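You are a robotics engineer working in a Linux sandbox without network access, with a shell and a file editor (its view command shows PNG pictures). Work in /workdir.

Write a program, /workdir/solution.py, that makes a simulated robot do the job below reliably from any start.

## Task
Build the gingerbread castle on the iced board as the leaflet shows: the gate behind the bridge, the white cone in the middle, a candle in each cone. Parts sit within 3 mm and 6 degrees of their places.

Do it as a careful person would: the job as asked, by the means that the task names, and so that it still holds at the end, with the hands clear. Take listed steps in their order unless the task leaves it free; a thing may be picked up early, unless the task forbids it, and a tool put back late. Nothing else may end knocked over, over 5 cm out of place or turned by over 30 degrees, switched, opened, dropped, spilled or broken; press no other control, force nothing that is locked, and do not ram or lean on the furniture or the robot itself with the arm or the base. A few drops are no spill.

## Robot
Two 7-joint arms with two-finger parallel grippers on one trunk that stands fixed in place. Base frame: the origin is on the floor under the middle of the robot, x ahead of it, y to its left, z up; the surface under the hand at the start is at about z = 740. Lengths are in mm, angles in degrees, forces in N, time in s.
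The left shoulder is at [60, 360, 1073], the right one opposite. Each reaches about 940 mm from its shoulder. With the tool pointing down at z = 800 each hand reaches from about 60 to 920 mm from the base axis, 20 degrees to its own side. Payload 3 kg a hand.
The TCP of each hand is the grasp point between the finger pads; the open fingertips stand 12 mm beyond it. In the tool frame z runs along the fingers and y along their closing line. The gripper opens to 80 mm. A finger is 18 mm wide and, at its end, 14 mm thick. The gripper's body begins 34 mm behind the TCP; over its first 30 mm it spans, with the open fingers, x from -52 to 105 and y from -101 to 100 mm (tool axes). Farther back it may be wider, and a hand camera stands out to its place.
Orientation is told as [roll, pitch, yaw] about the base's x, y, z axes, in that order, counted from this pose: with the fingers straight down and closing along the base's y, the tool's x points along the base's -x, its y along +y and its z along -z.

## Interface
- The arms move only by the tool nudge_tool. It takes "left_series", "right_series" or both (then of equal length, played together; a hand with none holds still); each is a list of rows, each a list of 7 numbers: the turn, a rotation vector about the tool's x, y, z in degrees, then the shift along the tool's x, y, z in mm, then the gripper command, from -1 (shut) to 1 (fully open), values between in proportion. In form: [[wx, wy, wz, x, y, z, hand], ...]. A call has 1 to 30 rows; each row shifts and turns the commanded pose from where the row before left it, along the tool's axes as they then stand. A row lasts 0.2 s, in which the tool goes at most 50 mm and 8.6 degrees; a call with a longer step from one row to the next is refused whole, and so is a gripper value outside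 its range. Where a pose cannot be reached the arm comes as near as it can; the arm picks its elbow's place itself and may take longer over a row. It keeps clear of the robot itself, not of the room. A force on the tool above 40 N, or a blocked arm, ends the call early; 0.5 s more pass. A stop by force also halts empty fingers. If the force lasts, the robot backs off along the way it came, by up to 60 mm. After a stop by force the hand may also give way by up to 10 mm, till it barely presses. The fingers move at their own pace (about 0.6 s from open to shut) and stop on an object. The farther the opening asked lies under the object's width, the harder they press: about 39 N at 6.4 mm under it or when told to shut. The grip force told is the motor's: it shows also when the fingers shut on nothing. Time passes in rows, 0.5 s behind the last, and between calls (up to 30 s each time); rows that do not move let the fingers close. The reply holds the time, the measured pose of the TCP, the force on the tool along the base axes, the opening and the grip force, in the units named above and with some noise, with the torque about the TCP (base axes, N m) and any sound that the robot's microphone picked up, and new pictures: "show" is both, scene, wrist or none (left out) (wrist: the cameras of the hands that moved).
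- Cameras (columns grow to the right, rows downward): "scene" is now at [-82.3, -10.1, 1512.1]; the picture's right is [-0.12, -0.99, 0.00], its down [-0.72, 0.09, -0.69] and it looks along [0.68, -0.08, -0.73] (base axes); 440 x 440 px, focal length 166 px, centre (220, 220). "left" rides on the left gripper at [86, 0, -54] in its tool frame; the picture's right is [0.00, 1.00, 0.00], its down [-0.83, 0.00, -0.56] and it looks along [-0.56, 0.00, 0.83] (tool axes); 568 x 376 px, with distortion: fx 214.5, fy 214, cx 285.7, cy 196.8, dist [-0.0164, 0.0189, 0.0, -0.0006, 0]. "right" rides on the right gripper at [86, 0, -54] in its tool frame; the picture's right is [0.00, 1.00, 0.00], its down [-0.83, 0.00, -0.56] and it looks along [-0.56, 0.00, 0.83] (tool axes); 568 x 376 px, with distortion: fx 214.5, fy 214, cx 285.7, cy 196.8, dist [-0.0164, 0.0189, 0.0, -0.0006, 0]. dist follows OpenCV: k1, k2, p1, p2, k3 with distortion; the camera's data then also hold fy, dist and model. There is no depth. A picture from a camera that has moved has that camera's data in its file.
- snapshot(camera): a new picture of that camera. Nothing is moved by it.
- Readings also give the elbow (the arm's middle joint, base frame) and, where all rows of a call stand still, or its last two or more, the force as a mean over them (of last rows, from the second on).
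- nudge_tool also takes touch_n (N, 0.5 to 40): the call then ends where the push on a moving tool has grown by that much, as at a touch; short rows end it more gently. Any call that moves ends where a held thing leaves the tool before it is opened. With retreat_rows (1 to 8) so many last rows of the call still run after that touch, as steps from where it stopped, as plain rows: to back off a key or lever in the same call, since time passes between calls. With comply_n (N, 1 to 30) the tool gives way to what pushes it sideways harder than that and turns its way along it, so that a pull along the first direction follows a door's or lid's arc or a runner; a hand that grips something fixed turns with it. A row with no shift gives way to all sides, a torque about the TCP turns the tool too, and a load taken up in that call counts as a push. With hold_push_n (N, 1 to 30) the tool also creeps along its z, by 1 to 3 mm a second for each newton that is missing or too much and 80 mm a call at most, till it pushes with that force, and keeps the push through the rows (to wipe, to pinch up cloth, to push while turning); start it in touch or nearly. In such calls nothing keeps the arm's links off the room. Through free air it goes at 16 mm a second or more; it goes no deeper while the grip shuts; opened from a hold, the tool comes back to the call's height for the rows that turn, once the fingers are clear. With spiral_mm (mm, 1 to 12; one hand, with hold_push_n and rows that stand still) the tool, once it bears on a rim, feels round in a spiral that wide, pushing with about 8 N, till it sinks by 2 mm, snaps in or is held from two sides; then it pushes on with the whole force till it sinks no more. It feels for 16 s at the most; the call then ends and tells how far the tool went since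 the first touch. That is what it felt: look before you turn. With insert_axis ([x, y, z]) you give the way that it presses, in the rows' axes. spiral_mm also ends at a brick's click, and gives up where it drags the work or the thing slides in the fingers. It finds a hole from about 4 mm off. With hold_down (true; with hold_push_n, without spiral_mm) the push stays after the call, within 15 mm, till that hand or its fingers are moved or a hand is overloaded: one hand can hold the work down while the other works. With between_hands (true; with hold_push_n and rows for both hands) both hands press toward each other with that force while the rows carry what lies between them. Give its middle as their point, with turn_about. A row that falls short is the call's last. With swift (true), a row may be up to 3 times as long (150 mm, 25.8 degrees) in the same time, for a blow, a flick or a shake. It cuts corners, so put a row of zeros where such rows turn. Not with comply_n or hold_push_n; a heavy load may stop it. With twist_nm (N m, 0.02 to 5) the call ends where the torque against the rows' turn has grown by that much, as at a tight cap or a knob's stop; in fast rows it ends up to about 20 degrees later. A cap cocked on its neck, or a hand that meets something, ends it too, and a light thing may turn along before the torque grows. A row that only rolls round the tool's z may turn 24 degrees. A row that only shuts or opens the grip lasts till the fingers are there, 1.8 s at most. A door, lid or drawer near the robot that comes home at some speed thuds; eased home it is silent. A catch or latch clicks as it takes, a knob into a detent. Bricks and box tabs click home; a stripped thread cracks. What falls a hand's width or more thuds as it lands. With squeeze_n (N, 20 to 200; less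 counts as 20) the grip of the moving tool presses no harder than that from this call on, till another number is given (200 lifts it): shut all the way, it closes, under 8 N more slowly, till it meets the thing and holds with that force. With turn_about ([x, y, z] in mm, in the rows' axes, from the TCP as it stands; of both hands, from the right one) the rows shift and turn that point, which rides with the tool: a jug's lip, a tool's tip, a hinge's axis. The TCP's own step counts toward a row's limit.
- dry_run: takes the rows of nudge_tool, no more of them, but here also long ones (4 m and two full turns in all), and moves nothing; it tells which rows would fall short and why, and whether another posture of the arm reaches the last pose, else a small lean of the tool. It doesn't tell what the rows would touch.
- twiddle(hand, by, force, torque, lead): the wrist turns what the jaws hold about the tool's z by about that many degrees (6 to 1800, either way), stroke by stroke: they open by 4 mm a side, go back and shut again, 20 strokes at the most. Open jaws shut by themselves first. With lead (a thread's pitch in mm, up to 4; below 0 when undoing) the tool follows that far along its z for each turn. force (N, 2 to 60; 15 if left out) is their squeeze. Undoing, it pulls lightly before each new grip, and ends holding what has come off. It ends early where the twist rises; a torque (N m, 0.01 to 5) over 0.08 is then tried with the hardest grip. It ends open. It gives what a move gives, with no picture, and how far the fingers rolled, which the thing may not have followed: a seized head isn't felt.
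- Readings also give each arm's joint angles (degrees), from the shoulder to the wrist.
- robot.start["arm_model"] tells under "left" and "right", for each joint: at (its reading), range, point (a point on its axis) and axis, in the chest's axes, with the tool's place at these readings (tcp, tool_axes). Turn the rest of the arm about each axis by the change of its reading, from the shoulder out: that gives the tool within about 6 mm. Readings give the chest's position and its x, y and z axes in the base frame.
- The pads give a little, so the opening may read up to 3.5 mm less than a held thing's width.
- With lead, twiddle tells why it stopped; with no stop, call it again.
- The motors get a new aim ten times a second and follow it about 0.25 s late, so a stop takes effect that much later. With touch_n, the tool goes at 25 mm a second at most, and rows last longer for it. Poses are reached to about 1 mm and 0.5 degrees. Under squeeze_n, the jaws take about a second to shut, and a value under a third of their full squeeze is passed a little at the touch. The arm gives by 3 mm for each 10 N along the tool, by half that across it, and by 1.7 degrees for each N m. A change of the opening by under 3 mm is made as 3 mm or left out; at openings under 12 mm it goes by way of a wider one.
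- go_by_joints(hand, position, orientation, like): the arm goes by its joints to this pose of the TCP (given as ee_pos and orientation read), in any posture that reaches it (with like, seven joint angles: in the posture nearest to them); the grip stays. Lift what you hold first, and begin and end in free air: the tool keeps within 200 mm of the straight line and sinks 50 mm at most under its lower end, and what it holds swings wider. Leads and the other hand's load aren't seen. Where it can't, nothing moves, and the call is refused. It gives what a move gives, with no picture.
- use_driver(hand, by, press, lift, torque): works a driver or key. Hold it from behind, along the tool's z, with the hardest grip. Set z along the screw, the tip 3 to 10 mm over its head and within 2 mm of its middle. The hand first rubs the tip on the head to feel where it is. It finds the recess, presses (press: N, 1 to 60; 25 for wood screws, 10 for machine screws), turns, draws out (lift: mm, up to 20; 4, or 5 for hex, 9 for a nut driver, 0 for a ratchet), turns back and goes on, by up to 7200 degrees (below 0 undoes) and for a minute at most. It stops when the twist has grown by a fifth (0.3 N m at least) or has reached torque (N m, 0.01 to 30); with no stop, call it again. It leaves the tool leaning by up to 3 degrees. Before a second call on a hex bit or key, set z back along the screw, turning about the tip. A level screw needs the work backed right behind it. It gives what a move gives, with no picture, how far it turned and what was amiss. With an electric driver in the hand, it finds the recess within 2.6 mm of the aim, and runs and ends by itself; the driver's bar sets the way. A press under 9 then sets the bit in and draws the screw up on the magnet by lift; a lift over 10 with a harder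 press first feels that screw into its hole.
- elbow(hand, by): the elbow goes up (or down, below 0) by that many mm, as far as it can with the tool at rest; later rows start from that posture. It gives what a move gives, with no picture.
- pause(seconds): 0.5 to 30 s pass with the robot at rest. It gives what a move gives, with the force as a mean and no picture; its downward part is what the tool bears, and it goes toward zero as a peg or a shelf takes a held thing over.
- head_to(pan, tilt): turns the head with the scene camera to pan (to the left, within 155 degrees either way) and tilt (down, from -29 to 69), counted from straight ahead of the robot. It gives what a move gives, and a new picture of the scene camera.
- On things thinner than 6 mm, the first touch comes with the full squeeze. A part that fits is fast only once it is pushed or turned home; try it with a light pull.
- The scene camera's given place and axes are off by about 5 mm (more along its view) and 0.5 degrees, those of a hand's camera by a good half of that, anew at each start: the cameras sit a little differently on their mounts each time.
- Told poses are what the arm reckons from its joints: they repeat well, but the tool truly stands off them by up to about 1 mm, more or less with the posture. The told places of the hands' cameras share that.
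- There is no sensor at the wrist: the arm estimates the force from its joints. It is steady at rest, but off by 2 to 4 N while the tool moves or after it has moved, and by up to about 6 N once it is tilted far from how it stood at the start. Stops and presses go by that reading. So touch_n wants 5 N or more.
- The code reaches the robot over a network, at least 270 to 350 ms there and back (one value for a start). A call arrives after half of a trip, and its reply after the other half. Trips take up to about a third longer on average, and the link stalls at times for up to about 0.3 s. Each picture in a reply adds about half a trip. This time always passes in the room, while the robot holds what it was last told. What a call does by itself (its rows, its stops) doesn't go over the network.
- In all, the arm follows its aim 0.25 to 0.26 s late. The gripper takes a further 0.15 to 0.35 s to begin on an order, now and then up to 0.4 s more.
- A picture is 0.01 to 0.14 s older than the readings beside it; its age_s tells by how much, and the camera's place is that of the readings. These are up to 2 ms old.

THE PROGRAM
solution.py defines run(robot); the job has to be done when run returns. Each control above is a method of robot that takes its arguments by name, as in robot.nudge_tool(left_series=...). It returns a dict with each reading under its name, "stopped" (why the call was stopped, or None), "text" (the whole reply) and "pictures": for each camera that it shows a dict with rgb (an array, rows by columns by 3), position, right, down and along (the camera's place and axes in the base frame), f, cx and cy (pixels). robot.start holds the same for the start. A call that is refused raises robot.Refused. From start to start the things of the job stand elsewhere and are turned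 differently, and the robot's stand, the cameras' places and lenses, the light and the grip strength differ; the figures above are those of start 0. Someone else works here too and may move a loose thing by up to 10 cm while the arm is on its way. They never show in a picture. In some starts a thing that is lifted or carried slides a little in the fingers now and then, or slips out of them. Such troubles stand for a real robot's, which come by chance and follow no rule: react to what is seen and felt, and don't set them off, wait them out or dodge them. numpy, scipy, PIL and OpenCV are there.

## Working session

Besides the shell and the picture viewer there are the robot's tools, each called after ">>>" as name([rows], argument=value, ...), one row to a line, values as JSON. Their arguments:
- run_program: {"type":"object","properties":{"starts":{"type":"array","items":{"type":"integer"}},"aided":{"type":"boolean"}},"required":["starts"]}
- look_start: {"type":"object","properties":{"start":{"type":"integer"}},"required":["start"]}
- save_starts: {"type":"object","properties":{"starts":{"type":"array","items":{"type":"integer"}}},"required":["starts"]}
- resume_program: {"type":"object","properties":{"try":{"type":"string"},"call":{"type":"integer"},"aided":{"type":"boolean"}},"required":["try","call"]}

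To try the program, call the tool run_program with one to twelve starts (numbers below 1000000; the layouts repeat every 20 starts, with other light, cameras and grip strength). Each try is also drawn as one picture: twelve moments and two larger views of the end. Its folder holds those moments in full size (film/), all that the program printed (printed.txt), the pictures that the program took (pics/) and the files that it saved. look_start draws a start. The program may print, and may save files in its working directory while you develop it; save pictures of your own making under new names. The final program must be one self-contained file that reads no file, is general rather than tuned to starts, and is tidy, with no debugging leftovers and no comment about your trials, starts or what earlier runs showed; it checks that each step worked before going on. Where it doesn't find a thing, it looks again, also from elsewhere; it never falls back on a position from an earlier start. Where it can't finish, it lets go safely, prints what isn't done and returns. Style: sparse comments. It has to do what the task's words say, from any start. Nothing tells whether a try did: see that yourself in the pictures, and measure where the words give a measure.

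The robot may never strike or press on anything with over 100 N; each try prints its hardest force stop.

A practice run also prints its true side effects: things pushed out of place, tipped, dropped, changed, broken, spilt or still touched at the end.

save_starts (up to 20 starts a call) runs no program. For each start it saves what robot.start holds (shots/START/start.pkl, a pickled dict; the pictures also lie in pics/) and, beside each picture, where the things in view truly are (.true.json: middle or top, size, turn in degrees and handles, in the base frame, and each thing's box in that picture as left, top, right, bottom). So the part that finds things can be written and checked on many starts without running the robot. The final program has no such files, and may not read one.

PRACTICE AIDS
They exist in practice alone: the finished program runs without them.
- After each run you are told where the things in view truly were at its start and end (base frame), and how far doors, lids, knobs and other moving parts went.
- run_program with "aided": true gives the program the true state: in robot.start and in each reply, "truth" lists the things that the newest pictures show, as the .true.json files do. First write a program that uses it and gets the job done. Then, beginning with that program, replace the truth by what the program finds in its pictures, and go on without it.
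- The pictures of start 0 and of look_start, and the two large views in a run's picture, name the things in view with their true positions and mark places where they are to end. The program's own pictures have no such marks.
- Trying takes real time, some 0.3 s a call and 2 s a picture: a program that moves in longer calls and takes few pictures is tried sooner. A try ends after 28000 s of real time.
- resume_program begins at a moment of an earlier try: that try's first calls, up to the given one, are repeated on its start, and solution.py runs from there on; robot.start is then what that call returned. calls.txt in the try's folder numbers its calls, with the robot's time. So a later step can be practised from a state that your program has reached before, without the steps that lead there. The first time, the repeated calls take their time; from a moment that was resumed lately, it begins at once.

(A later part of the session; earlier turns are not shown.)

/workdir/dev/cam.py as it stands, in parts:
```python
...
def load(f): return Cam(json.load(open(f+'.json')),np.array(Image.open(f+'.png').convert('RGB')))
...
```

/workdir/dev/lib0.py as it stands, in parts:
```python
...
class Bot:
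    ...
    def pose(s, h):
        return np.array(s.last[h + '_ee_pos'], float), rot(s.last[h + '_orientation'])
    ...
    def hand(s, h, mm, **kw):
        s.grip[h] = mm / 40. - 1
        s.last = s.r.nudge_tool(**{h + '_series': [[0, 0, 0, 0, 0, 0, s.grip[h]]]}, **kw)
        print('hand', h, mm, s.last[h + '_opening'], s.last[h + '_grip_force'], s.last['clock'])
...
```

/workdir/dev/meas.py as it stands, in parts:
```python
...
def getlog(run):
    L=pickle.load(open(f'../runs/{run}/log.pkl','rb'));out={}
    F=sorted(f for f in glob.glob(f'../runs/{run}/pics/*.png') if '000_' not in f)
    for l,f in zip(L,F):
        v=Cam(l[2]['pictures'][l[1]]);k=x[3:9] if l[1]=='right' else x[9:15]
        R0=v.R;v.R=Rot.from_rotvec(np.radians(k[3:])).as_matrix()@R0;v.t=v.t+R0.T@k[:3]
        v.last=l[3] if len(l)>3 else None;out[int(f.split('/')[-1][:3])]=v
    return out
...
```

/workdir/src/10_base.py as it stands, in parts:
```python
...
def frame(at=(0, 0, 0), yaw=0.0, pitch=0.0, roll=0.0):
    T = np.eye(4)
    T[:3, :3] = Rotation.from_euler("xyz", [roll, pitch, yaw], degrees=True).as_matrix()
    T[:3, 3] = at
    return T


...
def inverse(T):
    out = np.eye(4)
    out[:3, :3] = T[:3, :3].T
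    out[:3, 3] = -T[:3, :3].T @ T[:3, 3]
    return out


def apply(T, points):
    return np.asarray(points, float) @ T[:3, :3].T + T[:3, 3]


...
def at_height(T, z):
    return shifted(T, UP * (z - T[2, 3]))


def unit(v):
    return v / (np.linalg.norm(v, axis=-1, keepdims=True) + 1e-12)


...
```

```bash
cd /workdir
cat > src/20_shapes.py <<'E'

# ---------------------------------------------------------------- shapes

def oblong(w, d, cut=0.0):
    x, y = w / 2, d / 2
    corner = [(x, y - cut), (x - cut, y)] if cut else [(x, y)]
    half = corner + [(-a, b) for a, b in corner[::-1]]
    return np.array(half + [(-a, -b) for a, b in half])


def circle(r, n=28):
    a = np.arange(n) * 2 * np.pi / n
    return r * np.c_[np.cos(a), np.sin(a)]


def along(a, b, step):
    n = max(1, int(round(np.linalg.norm(b - a) / step)))
    return a + ((np.arange(n) + 0.5) / n)[:, None] * (b - a)


class Solid:
    """A convex body through a stack of (height, outline) rings."""

    def __init__(self, colour, rings, at=(0, 0, 0), step=3.0):
        self.colour = colour
        V = np.array([np.c_[o, np.full(len(o), z)] for z, o in rings]) + at
        side = unit(np.cross(np.roll(V, -1, 1)[:-1] - V[:-1], V[1:] - V[:-1]))
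        cap = np.broadcast_to(UP, V[:1].shape)
        faces = np.concatenate([-cap, side, cap])
        self.corners = V.reshape(-1, 3)
        self.normals = np.unique(faces.reshape(-1, 3).round(5), axis=0)
        self.offsets = (self.corners @ self.normals.T).max(0)
        self.middle = self.corners.mean(0)
        self.radius = np.linalg.norm(self.corners - self.middle, axis=1).max()
        edges = []
        for k, i in np.ndindex(V.shape[:2]):
            ends = [(V[k, (i + 1) % V.shape[1]], faces[k, i])]
            if k + 1 < len(V):
                ends.append((V[k + 1, i], side[k, i - 1]))
            for end, other in ends:
                if np.linalg.norm(end - V[k, i]) > 1.4:
                    edges += [(p, unit(end - V[k, i]), faces[k + 1, i], other)
                              for p in along(V[k, i], end, step)]
        self.edges = np.array(edges)

    def distance(self, points):
        return (points @ self.normals.T - self.offsets).max(-1)

    def hides(self, eye, points, grow):
        ray = points - eye
        length = np.linalg.norm(ray, axis=1)
        hidden = np.linalg.norm(np.cross(ray, self.middle - eye), axis=1) < (self.radius + 2) * length
        rate = ray[hidden] @ self.normals.T
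        t = (self.offsets + grow - self.normals @ eye) / np.where(abs(rate) < 1e-9, 1e-9, rate)
        enter = np.where(rate < 0, t, 0).max(1)
        leave = np.where(rate >= 0, t, 9).min(1)
        hidden[hidden] = (enter < leave) & (enter < 1 - 3 / length[hidden])
        return hidden


def block(colour, w, d, z0, z1, at=(0, 0, 0), step=3.0):
    return Solid(colour, [(z0, oblong(w, d)), (z1, oblong(w, d))], at, step)


def turned(colour, profile, n=28):
    return Solid(colour, [(z, circle(r, n)) for z, r in profile])


class Shape:
    """Solids with their foot at the origin, and outlines painted on upward faces."""

    def __init__(self, solids, painted=()):
        self.solids = solids
        self.corners = np.vstack([s.corners for s in solids])
        self.height = self.corners[:, 2].max()
        self.edges = np.vstack([s.edges for s in solids] + [e for _, e in painted])
        self.colours = np.array([s.colour for s in solids for _ in s.edges] + [c for c, e in painted for _ in e])
        self.painted = np.arange(len(self.edges)) >= sum(len(s.edges) for s in solids)

    def distance(self, pose, points):
        local = apply(inverse(pose), points)
        return np.min([s.distance(local) for s in self.solids], axis=0)

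    def hides(self, pose, eye, points, grow):
        back = inverse(pose)
        eye, points = apply(back, eye), apply(back, points)
        return np.any([s.hides(eye, points, grow) for s in self.solids], axis=0)


def rim(colour, w, d, at, skip):
    """The straight edges of a patch as seen from the colour around it."""
    edges = []
    for n, across, length in (((1, 0, 0), w, d), ((-1, 0, 0), w, d), ((0, 1, 0), d, w), ((0, -1, 0), d, w)):
        n = np.array(n, float)
        t = np.cross(UP, n)
        mid, half = at + n * across / 2, t * (length / 2 - skip)
        edges += [(p, t, UP, -n) for p in along(mid - half, mid + half, 4.0)]
    return colour, np.array(edges)


def tower_shape(w, h):
    body = Solid("crust", [(0, oblong(w - 1.2, w - 1.2, 0.8)), (0.9, oblong(w, w, 0.8)),
                           (h - 0.6, oblong(w, w, 0.8)), (h, oblong(w - 1.2, w - 1.2, 0.8))])
    return Shape([body, turned("white", [(h, 10), (h + 6, 10), (h + 8, 8.6)])])


def cone_shape(band):
    return Shape([turned(band, [(0, 16), (12, 16)]), turned("wafer", [(12, 15), (50, 7)])])


def hand_shape(opening):
    solids = [block("", 38, 202, -100, -36, step=7), block("", 64, 64, -200, -95, step=9),
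              block("", 26, 42, -83, -43, (-40, 0, 0), 5),
              Solid("", [(-85, oblong(4, 28) + (93, 0)), (-66, oblong(38, 28) + (93, 0)),
                         (-48, oblong(4, 28) + (92, 0))], step=5),
              Solid("", [(-100, oblong(4, 14) + (30, 0)), (-89, oblong(30, 14) + (38, 0)),
                         (-70, oblong(4, 14) + (82, 0))], step=6)]
    for s in (1, -1):
        def section(w, inner, outer):
            return oblong(w, outer - inner) + (0, s * (opening + inner + outer) / 2)
        solids += [Solid("", [(-9, section(18, 0, 14)), (9.5, section(18, 0, 12))]),
                   Solid("", [(-24, section(20, 14, 26)), (-8, section(18, 7, 14))]),
                   Solid("", [(-36, section(21, 11, 27)), (-23, section(20, 13, 26))])]
    return Shape(solids)


# The castle's frame lies on the icing over the middle pocket; the bridge is on its -y side.
SPAN = 62.0
POCKET_DEPTH = 6.0
BRIDGE_AT = np.array([0.0, -91.0, 0.0])
CORNERS = [np.array([x * SPAN, y * SPAN, 0]) for x, y in ((-1, -1), (1, -1), (1, 1), (-1, 1))]
POCKETS = [(37.5, 37.5, c) for c in CORNERS] + [(49.5, 49.5, np.zeros(3)), (31.5, 45.7, BRIDGE_AT)]
MOATS = [(74.5, 21.6, np.array([x, -95.6, 0])) for x in (-55.2, 55.2)]
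BOARD_MIDDLE = np.array([0.0, -22.0, 0.0])
BOARD = Shape([block("green", 200, 236, -POCKET_DEPTH, 0, BOARD_MIDDLE, 6)],
              [rim("icing", *p, 3) for p in POCKETS] + [rim("icing", *m, 7) for m in MOATS])
SHAPES = {
    "keep": tower_shape(48, 105),
    "tower": tower_shape(36, 85),
    "panel": Shape([block("crust", 99, 6, 0, 58)] + [block("crust", 10, 6, 58, 66, (x, 0, 0)) for x in (-33, -11, 11, 33)]),
    "bridge": Shape([block("cocoa", 30, 44, 0, 11), Solid("cocoa", [(11, oblong(28, 42)), (17, oblong(27, 41))])]),
    "pink cone": cone_shape("pink"),
    "white cone": cone_shape("white"),
    "candle": Shape([turned("blue", [(0, 3), (54, 3), (56, 2)], 12)]),
}

E
cat > src/30_view.py <<'E'

# ---------------------------------------------------------------- pictures

class View:
    def __init__(self, picture, pose, opening=None, tool=None):
        self.rgb = np.asarray(picture["rgb"], np.float32)
        self.focal = np.array([picture["f"], picture.get("fy", picture["f"])])
        self.centre = np.array([picture["cx"], picture["cy"]]) - 0.5
        self.dist = picture.get("dist", np.zeros(5))
        self.pose, self.tool = pose, tool
        self.hand = [] if opening is None else [(hand_shape(opening), tool)]

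    def project(self, points):
        """Pixels of world points; those out of the lens's field land far outside the picture."""
        P = (points - self.pose[:3, 3]) @ self.pose[:3, :3]
        depth = np.maximum(P[..., 2], 1e-3)
        x, y = np.clip(P[..., 0] / depth, -2, 2), np.clip(P[..., 1] / depth, -2, 2)
        k1, k2, p1, p2, k3 = self.dist
        r = x * x + y * y
        gain = 1 + r * (k1 + r * (k2 + r * k3))
        u = x * gain + 2 * p1 * x * y + p2 * (r + 2 * x * x)
        v = y * gain + 2 * p2 * x * y + p1 * (r + 2 * y * y)
        return np.stack([u, v], -1) * self.focal + self.centre
E
cd dev; cat > data.py <<'E'
import sys,glob,pickle,re,numpy as np
for f in sorted(glob.glob('/workdir/src/[1-4]*.py')): exec(compile(open(f).read(),f,'exec'))
from PIL import Image
NOM=np.eye(4);NOM[:3,:3]=np.array([[0,1,0],[-.8272,0,-.562],[-.562,0,.8272]]).T;NOM[:3,3]=[86,0,-54]
KIND={'big gingerbread tower':'keep','grooved gingerbread tower':'tower','gingerbread gate panel':'gate','gingerbread window panel':'wall','chocolate bridge':'bridge','pink wafer cone':'pink cone','white wafer cone':'white cone','birthday candle':'candle','iced cake board':'board'}
def toolof(r,h):
    a=r[h+'_orientation'];return frame(r[h+'_ee_pos'],a[2],a[1],a[0])@TOOL_DOWN
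def truthof(L):
    T={}
    for l in L:
        for t in l[2].get('truth',[]): T[(t['name'],tuple(t['centre']))]=t
    out=[]
    for t in T.values():
        k=KIND[t['name']];P=frame([*t['centre'][:2],t['foot_top_z'][0]],t['yaw'])
        if k=='board': P=at_height(P,758)@frame([0,22,0])
        out.append((k,P))
    return out
def shape(k): return BOARD if k=='board' else SHAPES['panel' if k in('gate','wall') and k not in SHAPES else k]
E
python3 - <<'E'
exec(open('data.py').read())
np.set_printoptions(precision=2,suppress=True,linewidth=200)
for s in (3,7,8,14,17,19):
    L=pickle.load(open(f'../runs/006_start{s}/log.pkl','rb'));T=truthof(L)
    for h in ('left','right'):
        S={}
        fing=[]
        for n,c,r,last in L:
            if c!=h: continue
            t=toolof(last,h);v=View(r['pictures'][h],t@NOM,80,t)
            def get(P):
                uv=v.project(P).round().astype(int);ok=(uv[:,0]>0)&(uv[:,0]<568)&(uv[:,1]>0)&(uv[:,1]<376)
                hid=np.any([shape(k).hides(Q,v.pose[:3,3],P,0) for k,Q in T if Q is not cur]+[v.hand[0][0].hides(t,v.pose[:3,3],P,3)],axis=0)
                ok&=~hid
                return list(v.rgb[uv[ok,1],uv[ok,0]])
            cur=None
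            fing.append(np.median(np.vstack([v.rgb[295:305,112:122].reshape(-1,3),v.rgb[295:305,450:460].reshape(-1,3)]),0))
            for k,cur in T:
                pts={'keep':{'crust':[[0,0,z] for z in (10,20,30)],'white':[[0,0,113]]},'tower':{'white':[[0,0,93]]},'wall':{'crust':[[x,0,z] for x in(-40,40) for z in (25,35)]},'bridge':{'cocoa':[[0,y,10] for y in(-10,0,10)]},'pink cone':{'wafer':[[0,0,25]]},'candle':{'blue':[[0,0,z] for z in range(25,50,3)]},'board':{'green':[[x,y,0] for x,y in((0,62),(62,0),(-62,0))],'moat':[[55,-95,0],[-55,-95,0]]}}.get(k,{})
                if k=='pink cone':
                    d=v.pose[:3,3]-cur[:3,3];d[2]=0
                    if np.linalg.norm(d)>140: S.setdefault('pink',[]).extend(get(np.array([cur[:3,3]+unit(d)*16+UP*7])))
                for cl,p in pts.items(): S.setdefault(cl,[]).extend(get(apply(cur,p)))
        lc=lambda x:np.c_[np.log((x[:,0]+5)/(x[:,1]+5)),np.log((x[:,1]+5)/(x[:,2]+5)),x[:,1]]
        print(s,h[0],'fing',np.median(lc(np.array(fing)),0),np.ptp(lc(np.array(fing)),axis=0),' '.join(f"{k}{np.median(lc(np.array(x)),0)}" for k,x in sorted(S.items()) if len(x)).replace('  ',' ').replace('  ',' '))
E
```

```text
3 l fing [  0.07   0.07 160.75] [ 0.14  0.28 78.  ] 
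3 r fing [  0.08   0.04 174.  ] [ 0.16  0.22 64.  ] 
7 l fing [  0.07   0.16 168.5 ] [ 0.16  0.22 94.5 ] 
7 r fing [  0.1    0.24 155.5 ] [ 0.18  0.24 33.5 ] 
8 l fing [  0.03   0.1  215.5 ] [  0.16   0.25 170.  ] 
8 r fing [  0.01   0.   202.5 ] [ 0.2   0.28 70.  ] 
14 l fing [  0.07   0.12 125.5 ] [ 0.26  0.3  86.5 ] 
14 r fing [  0.09   0.14 153.5 ] [ 0.15  0.22 69.5 ] 
17 l fing [  0.12   0.24 164.75] [  0.2    0.39 105.5 ] 
17 r fing [  0.05   0.1  167.  ] [  0.16   0.26 115.5 ] 
19 l fing [  0.07   0.15 156.5 ] [  0.15   0.29 154.  ] 
19 r fing [  0.09   0.18 175.5 ] [ 0.25  0.36 96.  ] 
```

```bash
cd /workdir; ls -la . src dev runs; cat src/10_base.py src/20_shapes.py src/30_view.py
```

```text
.:
total 40
drwxr-xr-x  8 agent agent 4096 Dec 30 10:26 .
drwxr-xr-x 22 root  root  4096 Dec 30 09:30 ..
drwxr-xr-x  2 agent agent 4096 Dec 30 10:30 dev
drwxr-xr-x  2 agent agent 4096 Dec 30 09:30 pics
drwxr-xr-x 12 agent agent 4096 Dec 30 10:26 runs
drwxr-xr-x 22 agent agent 4096 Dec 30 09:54 shots
-rw-r--r--  1 agent agent 3219 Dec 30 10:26 solution.py
drwxr-xr-x  2 agent agent 4096 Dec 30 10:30 src
drwxr-xr-x  3 agent agent 4096 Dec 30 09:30 start0

dev:
total 6652
drwxr-xr-x 2 agent agent    4096 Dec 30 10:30 .
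drwxr-xr-x 8 agent agent    4096 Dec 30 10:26 ..
-rw-r--r-- 1 agent agent 1142902 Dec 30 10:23 a.png
-rw-r--r-- 1 agent agent 2440066 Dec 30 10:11 b.png
-rw-r--r-- 1 agent agent     336 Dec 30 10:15 cal_cam.npy
-rw-r--r-- 1 agent agent     336 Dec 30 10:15 cal_tcp.npy
-rw-r--r-- 1 agent agent    3019 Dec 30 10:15 calib0.py
-rw-r--r-- 1 agent agent    2342 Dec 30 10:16 calib1.py
-rw-r--r-- 1 agent agent    2217 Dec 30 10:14 cam.py
-rw-r--r-- 1 agent agent    1079 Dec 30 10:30 data.py
-rw-r--r-- 1 agent agent    1170 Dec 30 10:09 e1.py
-rw-r--r-- 1 agent agent    1589 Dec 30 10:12 e2.py
-rw-r--r-- 1 agent agent    3905 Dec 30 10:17 e3.py
-rw-r--r-- 1 agent agent    1331 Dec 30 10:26 e4.py
-rw-r--r-- 1 agent agent    1888 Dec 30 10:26 lib0.py
-rw-r--r-- 1 agent agent 3156133 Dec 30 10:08 m.png
-rw-r--r-- 1 agent agent     805 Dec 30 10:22 meas.py
-rw-r--r-- 1 agent agent     671 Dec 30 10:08 tab.py
-rw-r--r-- 1 agent agent     700 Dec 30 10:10 v.py

runs:
total 48
drwxr-xr-x 12 agent agent 4096 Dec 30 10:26 .
drwxr-xr-x  8 agent agent 4096 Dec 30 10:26 ..
drwxr-xr-x  3 agent agent 4096 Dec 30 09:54 002_start1
drwxr-xr-x  4 agent agent 4096 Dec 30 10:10 003_start0
drwxr-xr-x  4 agent agent 4096 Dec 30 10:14 004_start0
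drwxr-xr-x  4 agent agent 4096 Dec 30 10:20 005_start0
drwxr-xr-x  4 agent agent 4096 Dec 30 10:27 006_start14
drwxr-xr-x  4 agent agent 4096 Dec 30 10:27 006_start17
drwxr-xr-x  4 agent agent 4096 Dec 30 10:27 006_start19
drwxr-xr-x  4 agent agent 4096 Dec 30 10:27 006_start3
drwxr-xr-x  4 agent agent 4096 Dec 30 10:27 006_start7
drwxr-xr-x  4 agent agent 4096 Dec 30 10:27 006_start8

src:
total 24
drwxr-xr-x 2 agent agent 4096 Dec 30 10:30 .
drwxr-xr-x 8 agent agent 4096 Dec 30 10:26 ..
-rw-r--r-- 1 agent agent 2093 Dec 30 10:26 10_base.py
-rw-r--r-- 1 agent agent 6502 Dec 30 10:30 20_shapes.py
-rw-r--r-- 1 agent agent 1148 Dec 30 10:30 30_view.py
"""Builds the gingerbread castle, guided by the hand cameras. Lengths in mm, angles in degrees."""
import itertools

import cv2
import numpy as np
from scipy import ndimage
from scipy.spatial.transform import Rotation

TABLE = 740.0
TRAY = TABLE + 4
ICING = TABLE + 18
UP = np.array([0.0, 0.0, 1.0])
TOOL_DOWN = np.diag([-1.0, 1.0, -1.0, 1.0])
LENS = np.array([86.0, 0.0, -54.0])
LENS_AXIS = np.array([-0.56, 0.0, 0.83])
SIDE = {"left": 1, "right": -1}


class Trouble(Exception):
    """A step did not work; it may be tried again after a new look."""


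# ---------------------------------------------------------------- frames

def frame(at=(0, 0, 0), yaw=0.0, pitch=0.0, roll=0.0):
    T = np.eye(4)
    T[:3, :3] = Rotation.from_euler("xyz", [roll, pitch, yaw], degrees=True).as_matrix()
    T[:3, 3] = at
    return T


def twist(v):
    """The frame of a shift v[:3] and a rotation vector v[3:]."""
    T = np.eye(4)
    T[:3, :3] = cv2.Rodrigues(np.radians(np.asarray(v[3:], float)))[0]
    T[:3, 3] = v[:3]
    return T


def untwist(T):
    return np.r_[T[:3, 3], Rotation.from_matrix(T[:3, :3]).as_rotvec(degrees=True)]


def inverse(T):
    out = np.eye(4)
    out[:3, :3] = T[:3, :3].T
    out[:3, 3] = -T[:3, :3].T @ T[:3, 3]
    return out


def apply(T, points):
    return np.asarray(points, float) @ T[:3, :3].T + T[:3, 3]


def shifted(T, by):
    out = T.copy()
    out[:3, 3] += by
    return out


def at_height(T, z):
    return shifted(T, UP * (z - T[2, 3]))


def unit(v):
    return v / (np.linalg.norm(v, axis=-1, keepdims=True) + 1e-12)


def wrap(angle):
    return (angle + 180) % 360 - 180


def heading(v):
    return np.degrees(np.arctan2(v[1], v[0]))


def angle_between(a, b):
    return np.degrees(np.arccos(np.clip(np.dot(unit(a), unit(b)), -1, 1)))


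def tool_pose(at, yaw=0.0, pitch=0.0):
    return frame(at, yaw, pitch) @ TOOL_DOWN


def camera_pose(target, distance, yaw, pitch):
    """The tool pose from which the hand camera looks at target."""
    T = tool_pose(target, yaw, pitch)
    return shifted(T, -T[:3, :3] @ (LENS + LENS_AXIS * distance))


# ---------------------------------------------------------------- shapes

def oblong(w, d, cut=0.0):
    x, y = w / 2, d / 2
    corner = [(x, y - cut), (x - cut, y)] if cut else [(x, y)]
    half = corner + [(-a, b) for a, b in corner[::-1]]
    return np.array(half + [(-a, -b) for a, b in half])


def circle(r, n=28):
    a = np.arange(n) * 2 * np.pi / n
    return r * np.c_[np.cos(a), np.sin(a)]


def along(a, b, step):
    n = max(1, int(round(np.linalg.norm(b - a) / step)))
    return a + ((np.arange(n) + 0.5) / n)[:, None] * (b - a)


class Solid:
    """A convex body through a stack of (height, outline) rings."""

    def __init__(self, colour, rings, at=(0, 0, 0), step=3.0):
        self.colour = colour
        V = np.array([np.c_[o, np.full(len(o), z)] for z, o in rings]) + at
        side = unit(np.cross(np.roll(V, -1, 1)[:-1] - V[:-1], V[1:] - V[:-1]))
        cap = np.broadcast_to(UP, V[:1].shape)
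        faces = np.concatenate([-cap, side, cap])
        self.corners = V.reshape(-1, 3)
        self.normals = np.unique(faces.reshape(-1, 3).round(5), axis=0)
        self.offsets = (self.corners @ self.normals.T).max(0)
        self.middle = self.corners.mean(0)
        self.radius = np.linalg.norm(self.corners - self.middle, axis=1).max()
        edges = []
        for k, i in np.ndindex(V.shape[:2]):
            ends = [(V[k, (i + 1) % V.shape[1]], faces[k, i])]
            if k + 1 < len(V):
                ends.append((V[k + 1, i], side[k, i - 1]))
            for end, other in ends:
                if np.linalg.norm(end - V[k, i]) > 1.4:
                    edges += [(p, unit(end - V[k, i]), faces[k + 1, i], other)
                              for p in along(V[k, i], end, step)]
        self.edges = np.array(edges)

    def distance(self, points):
        return (points @ self.normals.T - self.offsets).max(-1)

    def hides(self, eye, points, grow):
        ray = points - eye
        length = np.linalg.norm(ray, axis=1)
        hidden = np.linalg.norm(np.cross(ray, self.middle - eye), axis=1) < (self.radius + 2) * length
        rate = ray[hidden] @ self.normals.T
        t = (self.offsets + grow - self.normals @ eye) / np.where(abs(rate) < 1e-9, 1e-9, rate)
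        enter = np.where(rate < 0, t, 0).max(1)
        leave = np.where(rate >= 0, t, 9).min(1)
        hidden[hidden] = (enter < leave) & (enter < 1 - 3 / length[hidden])
        return hidden


def block(colour, w, d, z0, z1, at=(0, 0, 0), step=3.0):
    return Solid(colour, [(z0, oblong(w, d)), (z1, oblong(w, d))], at, step)


def turned(colour, profile, n=28):
    return Solid(colour, [(z, circle(r, n)) for z, r in profile])


class Shape:
    """Solids with their foot at the origin, and outlines painted on upward faces."""

    def __init__(self, solids, painted=()):
        self.solids = solids
        self.corners = np.vstack([s.corners for s in solids])
        self.height = self.corners[:, 2].max()
        self.edges = np.vstack([s.edges for s in solids] + [e for _, e in painted])
        self.colours = np.array([s.colour for s in solids for _ in s.edges] + [c for c, e in painted for _ in e])
        self.painted = np.arange(len(self.edges)) >= sum(len(s.edges) for s in solids)

    def distance(self, pose, points):
        local = apply(inverse(pose), points)
        return np.min([s.distance(local) for s in self.solids], axis=0)

    def hides(self, pose, eye, points, grow):
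        back = inverse(pose)
        eye, points = apply(back, eye), apply(back, points)
        return np.any([s.hides(eye, points, grow) for s in self.solids], axis=0)


def rim(colour, w, d, at, skip):
    """The straight edges of a patch as seen from the colour around it."""
    edges = []
    for n, across, length in (((1, 0, 0), w, d), ((-1, 0, 0), w, d), ((0, 1, 0), d, w), ((0, -1, 0), d, w)):
        n = np.array(n, float)
        t = np.cross(UP, n)
        mid, half = at + n * across / 2, t * (length / 2 - skip)
        edges += [(p, t, UP, -n) for p in along(mid - half, mid + half, 4.0)]
    return colour, np.array(edges)


def tower_shape(w, h):
    body = Solid("crust", [(0, oblong(w - 1.2, w - 1.2, 0.8)), (0.9, oblong(w, w, 0.8)),
                           (h - 0.6, oblong(w, w, 0.8)), (h, oblong(w - 1.2, w - 1.2, 0.8))])
    return Shape([body, turned("white", [(h, 10), (h + 6, 10), (h + 8, 8.6)])])


def cone_shape(band):
    return Shape([turned(band, [(0, 16), (12, 16)]), turned("wafer", [(12, 15), (50, 7)])])


def hand_shape(opening):
    solids = [block("", 38, 202, -100, -36, step=7), block("", 64, 64, -200, -95, step=9),
              block("", 26, 42, -83, -43, (-40, 0, 0), 5),
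              Solid("", [(-85, oblong(4, 28) + (93, 0)), (-66, oblong(38, 28) + (93, 0)),
                         (-48, oblong(4, 28) + (92, 0))], step=5),
              Solid("", [(-100, oblong(4, 14) + (30, 0)), (-89, oblong(30, 14) + (38, 0)),
                         (-70, oblong(4, 14) + (82, 0))], step=6)]
    for s in (1, -1):
        def section(w, inner, outer):
            return oblong(w, outer - inner) + (0, s * (opening + inner + outer) / 2)
        solids += [Solid("", [(-9, section(18, 0, 14)), (9.5, section(18, 0, 12))]),
                   Solid("", [(-24, section(20, 14, 26)), (-8, section(18, 7, 14))]),
                   Solid("", [(-36, section(21, 11, 27)), (-23, section(20, 13, 26))])]
    return Shape(solids)


# The castle's frame lies on the icing over the middle pocket; the bridge is on its -y side.
SPAN = 62.0
POCKET_DEPTH = 6.0
BRIDGE_AT = np.array([0.0, -91.0, 0.0])
CORNERS = [np.array([x * SPAN, y * SPAN, 0]) for x, y in ((-1, -1), (1, -1), (1, 1), (-1, 1))]
POCKETS = [(37.5, 37.5, c) for c in CORNERS] + [(49.5, 49.5, np.zeros(3)), (31.5, 45.7, BRIDGE_AT)]
MOATS = [(74.5, 21.6, np.array([x, -95.6, 0])) for x in (-55.2, 55.2)]
BOARD_MIDDLE = np.array([0.0, -22.0, 0.0])
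BOARD = Shape([block("green", 200, 236, -POCKET_DEPTH, 0, BOARD_MIDDLE, 6)],
              [rim("icing", *p, 3) for p in POCKETS] + [rim("icing", *m, 7) for m in MOATS])
SHAPES = {
    "keep": tower_shape(48, 105),
    "tower": tower_shape(36, 85),
    "panel": Shape([block("crust", 99, 6, 0, 58)] + [block("crust", 10, 6, 58, 66, (x, 0, 0)) for x in (-33, -11, 11, 33)]),
    "bridge": Shape([block("cocoa", 30, 44, 0, 11), Solid("cocoa", [(11, oblong(28, 42)), (17, oblong(27, 41))])]),
    "pink cone": cone_shape("pink"),
    "white cone": cone_shape("white"),
    "candle": Shape([turned("blue", [(0, 3), (54, 3), (56, 2)], 12)]),
}


# ---------------------------------------------------------------- pictures

class View:
    def __init__(self, picture, pose, opening=None, tool=None):
        self.rgb = np.asarray(picture["rgb"], np.float32)
        self.focal = np.array([picture["f"], picture.get("fy", picture["f"])])
        self.centre = np.array([picture["cx"], picture["cy"]]) - 0.5
        self.dist = picture.get("dist", np.zeros(5))
        self.pose, self.tool = pose, tool
        self.hand = [] if opening is None else [(hand_shape(opening), tool)]

    def project(self, points):
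        """Pixels of world points; those out of the lens's field land far outside the picture."""
        P = (points - self.pose[:3, 3]) @ self.pose[:3, :3]
        depth = np.maximum(P[..., 2], 1e-3)
        x, y = np.clip(P[..., 0] / depth, -2, 2), np.clip(P[..., 1] / depth, -2, 2)
        k1, k2, p1, p2, k3 = self.dist
        r = x * x + y * y
        gain = 1 + r * (k1 + r * (k2 + r * k3))
        u = x * gain + 2 * p1 * x * y + p2 * (r + 2 * x * x)
        v = y * gain + 2 * p2 * x * y + p1 * (r + 2 * y * y)
        return np.stack([u, v], -1) * self.focal + self.centre
```

```bash
cd /workdir; cat dev/lib0.py dev/e4.py dev/data.py dev/cam.py dev/v.py
```

```text
import numpy as np, pickle, cv2
from scipy.spatial.transform import Rotation as Rot
R0 = np.diag([-1., 1., -1.])
def rot(rpy): return Rot.from_euler('xyz', rpy, degrees=True).as_matrix() @ R0
class Bot:
    def __init__(s, robot):
        s.r = robot; s.last = robot.start; s.grip = {'left': 1., 'right': 1.}; s.n = 0; s.log=[]
    def pose(s, h):
        return np.array(s.last[h + '_ee_pos'], float), rot(s.last[h + '_orientation'])
    def rows(s, h, way, mm=45., deg=8.):
        p, R = s.pose(h); out = []
        for q, Q in way:
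            q = np.array(q, float)
            w = Rot.from_matrix(R.T @ Q).as_rotvec()
            n = max(1, int(np.ceil(max(np.linalg.norm(q - p) / mm, np.degrees(np.linalg.norm(w)) / deg))))
            d = (q - p) / n
            for i in range(n):
                out.append([*np.degrees(w / n), *(R.T @ d), s.grip[h]])
                R = R @ Rot.from_rotvec(w / n).as_matrix()
            p = q
        return [[float(x) for x in r] for r in out]
    def go(s, h, p, rpy, mm=45., deg=8., **kw):
        rows = s.rows(h, [(p, rot(rpy))], mm, deg)
        for i in range(0, len(rows), 30):
            s.last = s.r.nudge_tool(**{h + '_series': rows[i:i + 30]}, **kw)
        if np.linalg.norm(np.array(s.last[h + '_ee_pos']) - p) > 3: print('go', h, np.round(p, 1), np.round(rpy, 1), '->', s.last[h + '_ee_pos'], s.last[h + '_orientation'], s.last['stopped'], s.last[h+'_ft_force'], s.last['clock'])
        return s.last
    def hand(s, h, mm, **kw):
        s.grip[h] = mm / 40. - 1
        s.last = s.r.nudge_tool(**{h + '_series': [[0, 0, 0, 0, 0, 0, s.grip[h]]]}, **kw)
        print('hand', h, mm, s.last[h + '_opening'], s.last[h + '_grip_force'], s.last['clock'])
    def snap(s, c, name=''):
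        r = s.r.snapshot(camera=c)
        s.log.append((name, c, r, s.last))
        pickle.dump(s.log, open('log.pkl', 'wb'))
        return r
def run(robot):
    b = Bot(robot)
    T = [t for t in robot.start['truth'] if 'board' in t['name']][0]
    c = np.array(T['centre'], float); c[2] = 758
    def look(h, tgt, d, yaw, pitch, name):
        R = rot([0, pitch, yaw]); p = np.array(tgt) - R @ (np.array([86, 0, -54]) + d * np.array([-.56, 0, .83]))
        b.go(h, p, [0, pitch, yaw]); b.snap(h, name)
    b.go('left', [350, 380, 1020], [0, 0, 0])
    for h, s in (('right', -1), ('left', 1)):
        C = np.array([c[0], c[1] + s * 315, 760])
        look(h, C + [-20, 0, 0], 310, 0, -5, 'survey')
        look(h, C + [20, 0, 0], 290, -s * 60, 20, 'survey')
        look(h, C + [10, 0, 0], 290, s * 60, 10, 'survey')
        az = np.degrees(np.arctan2(c[1] - s * 360, c[0] - 60))
        for yaw, pitch in ((az + s * 60, -5), (az, -15), (az - s * 60, -5)):
            look(h, c + [0, 0, 10], 230, yaw, pitch, 'cal')
        if h == 'right':
            b.go(h, [500, -200, 1000], [0, 0, 0])
            p, R = b.pose(h)
            r = robot.dry_run(right_series=b.rows(h, [([700, 0, 900], R), ([700, 200, 900], R)], 500, 90)); print({k: v for k, v in r.items() if k != 'truth'})
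            r = robot.dry_run(right_series=b.rows(h, [([600, 0, 900], R)], 500, 90)); print({k: v for k, v in r.items() if k != 'truth'})
            b.go(h, [350, -380, 1020], [0, 0, 0])
import sys,glob,pickle,re,numpy as np
for f in sorted(glob.glob('/workdir/src/[1-4]*.py')): exec(compile(open(f).read(),f,'exec'))
from PIL import Image
NOM=np.eye(4);NOM[:3,:3]=np.array([[0,1,0],[-.8272,0,-.562],[-.562,0,.8272]]).T;NOM[:3,3]=[86,0,-54]
KIND={'big gingerbread tower':'keep','grooved gingerbread tower':'tower','gingerbread gate panel':'gate','gingerbread window panel':'wall','chocolate bridge':'bridge','pink wafer cone':'pink cone','white wafer cone':'white cone','birthday candle':'candle','iced cake board':'board'}
def toolof(r,h):
    a=r[h+'_orientation'];return frame(r[h+'_ee_pos'],a[2],a[1],a[0])@TOOL_DOWN
def truthof(L):
    T={}
    for l in L:
        for t in l[2].get('truth',[]): T[(t['name'],tuple(t['centre']))]=t
    out=[]
    for t in T.values():
        k=KIND[t['name']];P=frame([*t['centre'][:2],t['foot_top_z'][0]],t['yaw'])
        if k=='board': P=at_height(P,758)@frame([0,22,0])
        out.append((k,P))
    return out
def shape(k): return BOARD if k=='board' else SHAPES['panel' if k in('gate','wall') and k not in SHAPES else k]
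import numpy as np, cv2, json, pickle
from PIL import Image
class Cam:
    def __init__(s,p,rgb=None):
        s.rgb=p.get('rgb',rgb); s.t=np.array(p['position'],float)
        R=np.array([p['right'],p['down'],p['along']],float); u,_,v=np.linalg.svd(R); s.R=u@v
        s.K=np.array([[p['f'],0,p['cx']],[0,p.get('fy',p['f']),p['cy']],[0,0,1.]]); s.d=np.array(p.get('dist',[0]*5),float)
    def proj(s,P):
        X=(np.atleast_2d(P)-s.t)@s.R.T
        return cv2.projectPoints(X,np.zeros(3),np.zeros(3),s.K,s.d)[0][:,0]
    def ray(s,uv):
        n=cv2.undistortPoints(np.atleast_2d(uv).astype(float)[:,None],s.K,s.d)[:,0]
        d=np.c_[n,np.ones(len(n))]@s.R
        return d/np.linalg.norm(d,axis=1)[:,None]
    def hit(s,uv,z):
        d=s.ray(uv); return s.t+d*((z-s.t[2])/d[:,2])[:,None]
def load(f): return Cam(json.load(open(f+'.json')),np.array(Image.open(f+'.png').convert('RGB')))
def tri(obs):
    A=np.zeros((3,3));b=np.zeros(3)
    for c,uv in obs:
        d=c.ray(uv)[0];M=np.eye(3)-np.outer(d,d);A+=M;b+=M@c.t
    return np.linalg.solve(A,b)
def ortho(c,o,ex,ey,xr,yr,s=4):
    xs=np.arange(xr[0],xr[1],1/s)+.5/s; ys=np.arange(yr[1],yr[0],-1/s)-.5/s
    X,Y=np.meshgrid(xs,ys); P=np.array(o,float)+X[...,None]*np.array(ex)+Y[...,None]*np.array(ey)
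    uv=c.proj(P.reshape(-1,3)).reshape(*X.shape,2).astype(np.float32)
    im=cv2.remap(c.rgb,uv[...,0],uv[...,1],cv2.INTER_CUBIC)
    return im
def grid(im,xr,yr,s=4,step=10,lab=20):
    im=im.copy();ov=im.copy()
    for x in range(int(np.ceil(xr[0]/step))*step,int(xr[1])+1,step):
        u=int((x-xr[0])*s);cv2.line(ov,(u,0),(u,im.shape[0]),(0,0,255) if x else (255,0,0),1)
    for y in range(int(np.ceil(yr[0]/step))*step,int(yr[1])+1,step):
        v=int((yr[1]-y)*s);cv2.line(ov,(0,v),(im.shape[1],v),(0,0,255) if y else (255,0,0),1)
    im=cv2.addWeighted(im,.7,ov,.3,0)
    for x in range(int(np.ceil(xr[0]/lab))*lab,int(xr[1])+1,lab): cv2.putText(im,str(x),(int((x-xr[0])*s),12),0,.4,(255,255,0))
    for y in range(int(np.ceil(yr[0]/lab))*lab,int(yr[1])+1,lab): cv2.putText(im,str(y),(0,int((yr[1]-y)*s)),0,.4,(255,255,0))
    return im
def cs(a): a=np.radians(a); return np.array([np.cos(a),np.sin(a),0.]),np.array([-np.sin(a),np.cos(a),0.])
import sys
from PIL import Image
# usage: v.py out scale cols [--rot] [--crop l,t,r,b] files...
a=sys.argv[1:]; out=a[0]; sc=float(a[1]); cols=int(a[2]); a=a[3:]
rot=False; crop=None
while a[0].startswith('--'):
    if a[0]=='--rot': rot=True; a=a[1:]
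    elif a[0]=='--crop': crop=tuple(map(int,a[1].split(','))); a=a[2:]
ims=[]
for f in a:
    im=Image.open(f).convert('RGB')
    if crop: im=im.crop(crop)
    if rot: im=im.rotate(180)
    ims.append(im.resize((int(im.width*sc),int(im.height*sc)),Image.BICUBIC))
w=max(i.width for i in ims);h=max(i.height for i in ims)
W=Image.new('RGB',(w*cols,h*((len(ims)+cols-1)//cols)))
for k,i in enumerate(ims): W.paste(i,(k%cols*w,k//cols*h))
W.save(out)
```

```bash
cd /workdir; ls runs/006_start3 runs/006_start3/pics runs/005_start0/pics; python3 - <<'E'
import pickle
L=pickle.load(open('runs/006_start3/log.pkl','rb'))
for l in L[:2]:
    print(l[0],l[1],l[2].keys())
    print({k:(v if k!='rgb' else v.shape) for k,v in l[2]['pictures'][l[1]].items()})
    print(l[2].get('truth')[:3])
print(L[0][3].keys())
L=pickle.load(open('runs/005_start0/log.pkl','rb'))
print([(l[0],l[1]) for l in L])
E
python3 dev/v.py dev/a.png 1 3 --rot $(ls runs/006_start7/pics/*.png | grep -v 000_ | head -12)
```

```text
runs/005_start0/pics:
000_left.json
000_left.png
000_right.json
000_right.png
000_scene.json
000_scene.png
025_left.json
025_left.png
027_left.json
027_left.png
030_left.json
030_left.png
032_left.json
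032_left.png
036_right.json
036_right.png
038_right.json
038_right.png
045_left.json
045_left.png
047_left.json
047_left.png
051_left.json
051_left.png
055_left.json
055_left.png
057_left.json
057_left.png
059_left.json
059_left.png
062_left.json
062_left.png
066_right.json
066_right.png
068_right.json
068_right.png
075_left.json
075_left.png
077_left.json
077_left.png
081_left.json
081_left.png
085_left.json
085_left.png
091_right.json
091_right.png
093_right.json
093_right.png
096_right.json
096_right.png
098_right.json
098_right.png
103_left.json
103_left.png
116_right.json
116_right.png
118_right.json
118_right.png
120_right.json
120_right.png
122_right.json
122_right.png
127_right.json
127_right.png
129_right.json
129_right.png
133_right.json
133_right.png

runs/006_start3:
calls.txt
film
film.png
log.pkl
pics
printed.txt
solution.py

runs/006_start3/pics:
000_left.json
000_left.png
000_right.json
000_right.png
000_scene.json
000_scene.png
003_right.json
003_right.png
006_right.json
006_right.png
008_right.json
008_right.png
011_right.json
011_right.png
013_right.json
013_right.png
016_right.json
016_right.png
023_left.json
023_left.png
026_left.json
026_left.png
028_left.json
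028_left.png
031_left.json
031_left.png
033_left.json
033_left.png
036_left.json
036_left.png
survey right dict_keys(['stopped', 'text', 'taken', 'truth', 'pictures'])
{'position': array([ 395.8, -406.8, 1001.5]), 'right': array([-0.0021,  1.    , -0.0015]), 'down': array([0.7747, 0.0026, 0.6323]), 'along': array([ 6.323e-01,  1.000e-04, -7.748e-01]), 'f': 214.5, 'cx': 285.7, 'cy': 196.8, 'fy': 214.0, 'dist': array([-0.0164,  0.0189,  0.    , -0.0006,  0.    ]), 'model': 'radial', 'age_s': 0.072, 'rgb': (376, 568, 3)}
[{'name': 'iced cake board', 'centre': [612.0, -91.0, 749.0], 'size': [208.0, 244.0, 18.0], 'yaw': -170.0, 'tilt': 0, 'foot_top_z': [740.0, 758.0]}, {'name': 'big gingerbread tower', 'centre': [678.0, 227.0, 800.0], 'size': [48.0, 48.0, 113.0], 'yaw': -87.0, 'tilt': 0, 'foot_top_z': [744.0, 857.0]}, {'name': 'grooved gingerbread tower', 'centre': [674.0, 316.0, 790.0], 'size': [36.0, 36.0, 93.0], 'yaw': -87.0, 'tilt': 0, 'foot_top_z': [744.0, 837.0]}]
survey right dict_keys(['stopped', 'text', 'taken', 'truth', 'pictures'])
{'position': array([ 598.4, -468.2, 1043.4]), 'right': array([-0.8634,  0.5046,  0.0017]), 'down': array([0.4897, 0.837 , 0.2441]), 'along': array([ 0.1218,  0.2116, -0.9698]), 'f': 214.5, 'cx': 285.7, 'cy': 196.8, 'fy': 214.0, 'dist': array([-0.0164,  0.0189,  0.    , -0.0006,  0.    ]), 'model': 'radial', 'age_s': 0.078, 'rgb': (376, 568, 3)}
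[{'name': 'iced cake board', 'centre': [612.0, -91.0, 749.0], 'size': [208.0, 244.0, 18.0], 'yaw': -170.0, 'tilt': 0, 'foot_top_z': [740.0, 758.0]}, {'name': 'big gingerbread tower', 'centre': [678.0, 227.0, 800.0], 'size': [48.0, 48.0, 113.0], 'yaw': -87.0, 'tilt': 0, 'foot_top_z': [744.0, 857.0]}, {'name': 'grooved gingerbread tower', 'centre': [674.0, 316.0, 790.0], 'size': [36.0, 36.0, 93.0], 'yaw': -87.0, 'tilt': 0, 'foot_top_z': [744.0, 837.0]}]
dict_keys(['stopped', 'text', 'clock', 'left_ee_pos', 'left_orientation', 'left_ft_force', 'left_ft_torque', 'left_opening', 'left_grip_force', 'left_joint angles', 'left_elbow', 'right_ee_pos', 'right_orientation', 'right_ft_force', 'right_ft_torque', 'right_opening', 'right_grip_force', 'right_joint angles', 'right_elbow', "right joints allow a turn about the tool's z of", 'chest position', 'chest axes', 'head pan, tilt', 'truth', 'pictures'])
[('tower', 'left'), ('tower', 'left'), ('tower', 'left'), ('tower', 'left'), ('tower', 'right'), ('tower', 'right'), ('hover', 'left'), ('in', 'left'), ('out', 'left'), ('cone', 'left'), ('cone', 'left'), ('cone', 'left'), ('cone', 'left'), ('cone', 'right'), ('cone', 'right'), ('hover', 'left'), ('in', 'left'), ('out', 'left'), ('bridge', 'left'), ('panel', 'right'), ('panel', 'right'), ('panel', 'right'), ('panel', 'right'), ('panel', 'left'), ('candle', 'right'), ('candle', 'right'), ('candle', 'right'), ('candle', 'right'), ('hover', 'right'), ('in', 'right'), ('out', 'right')]
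```

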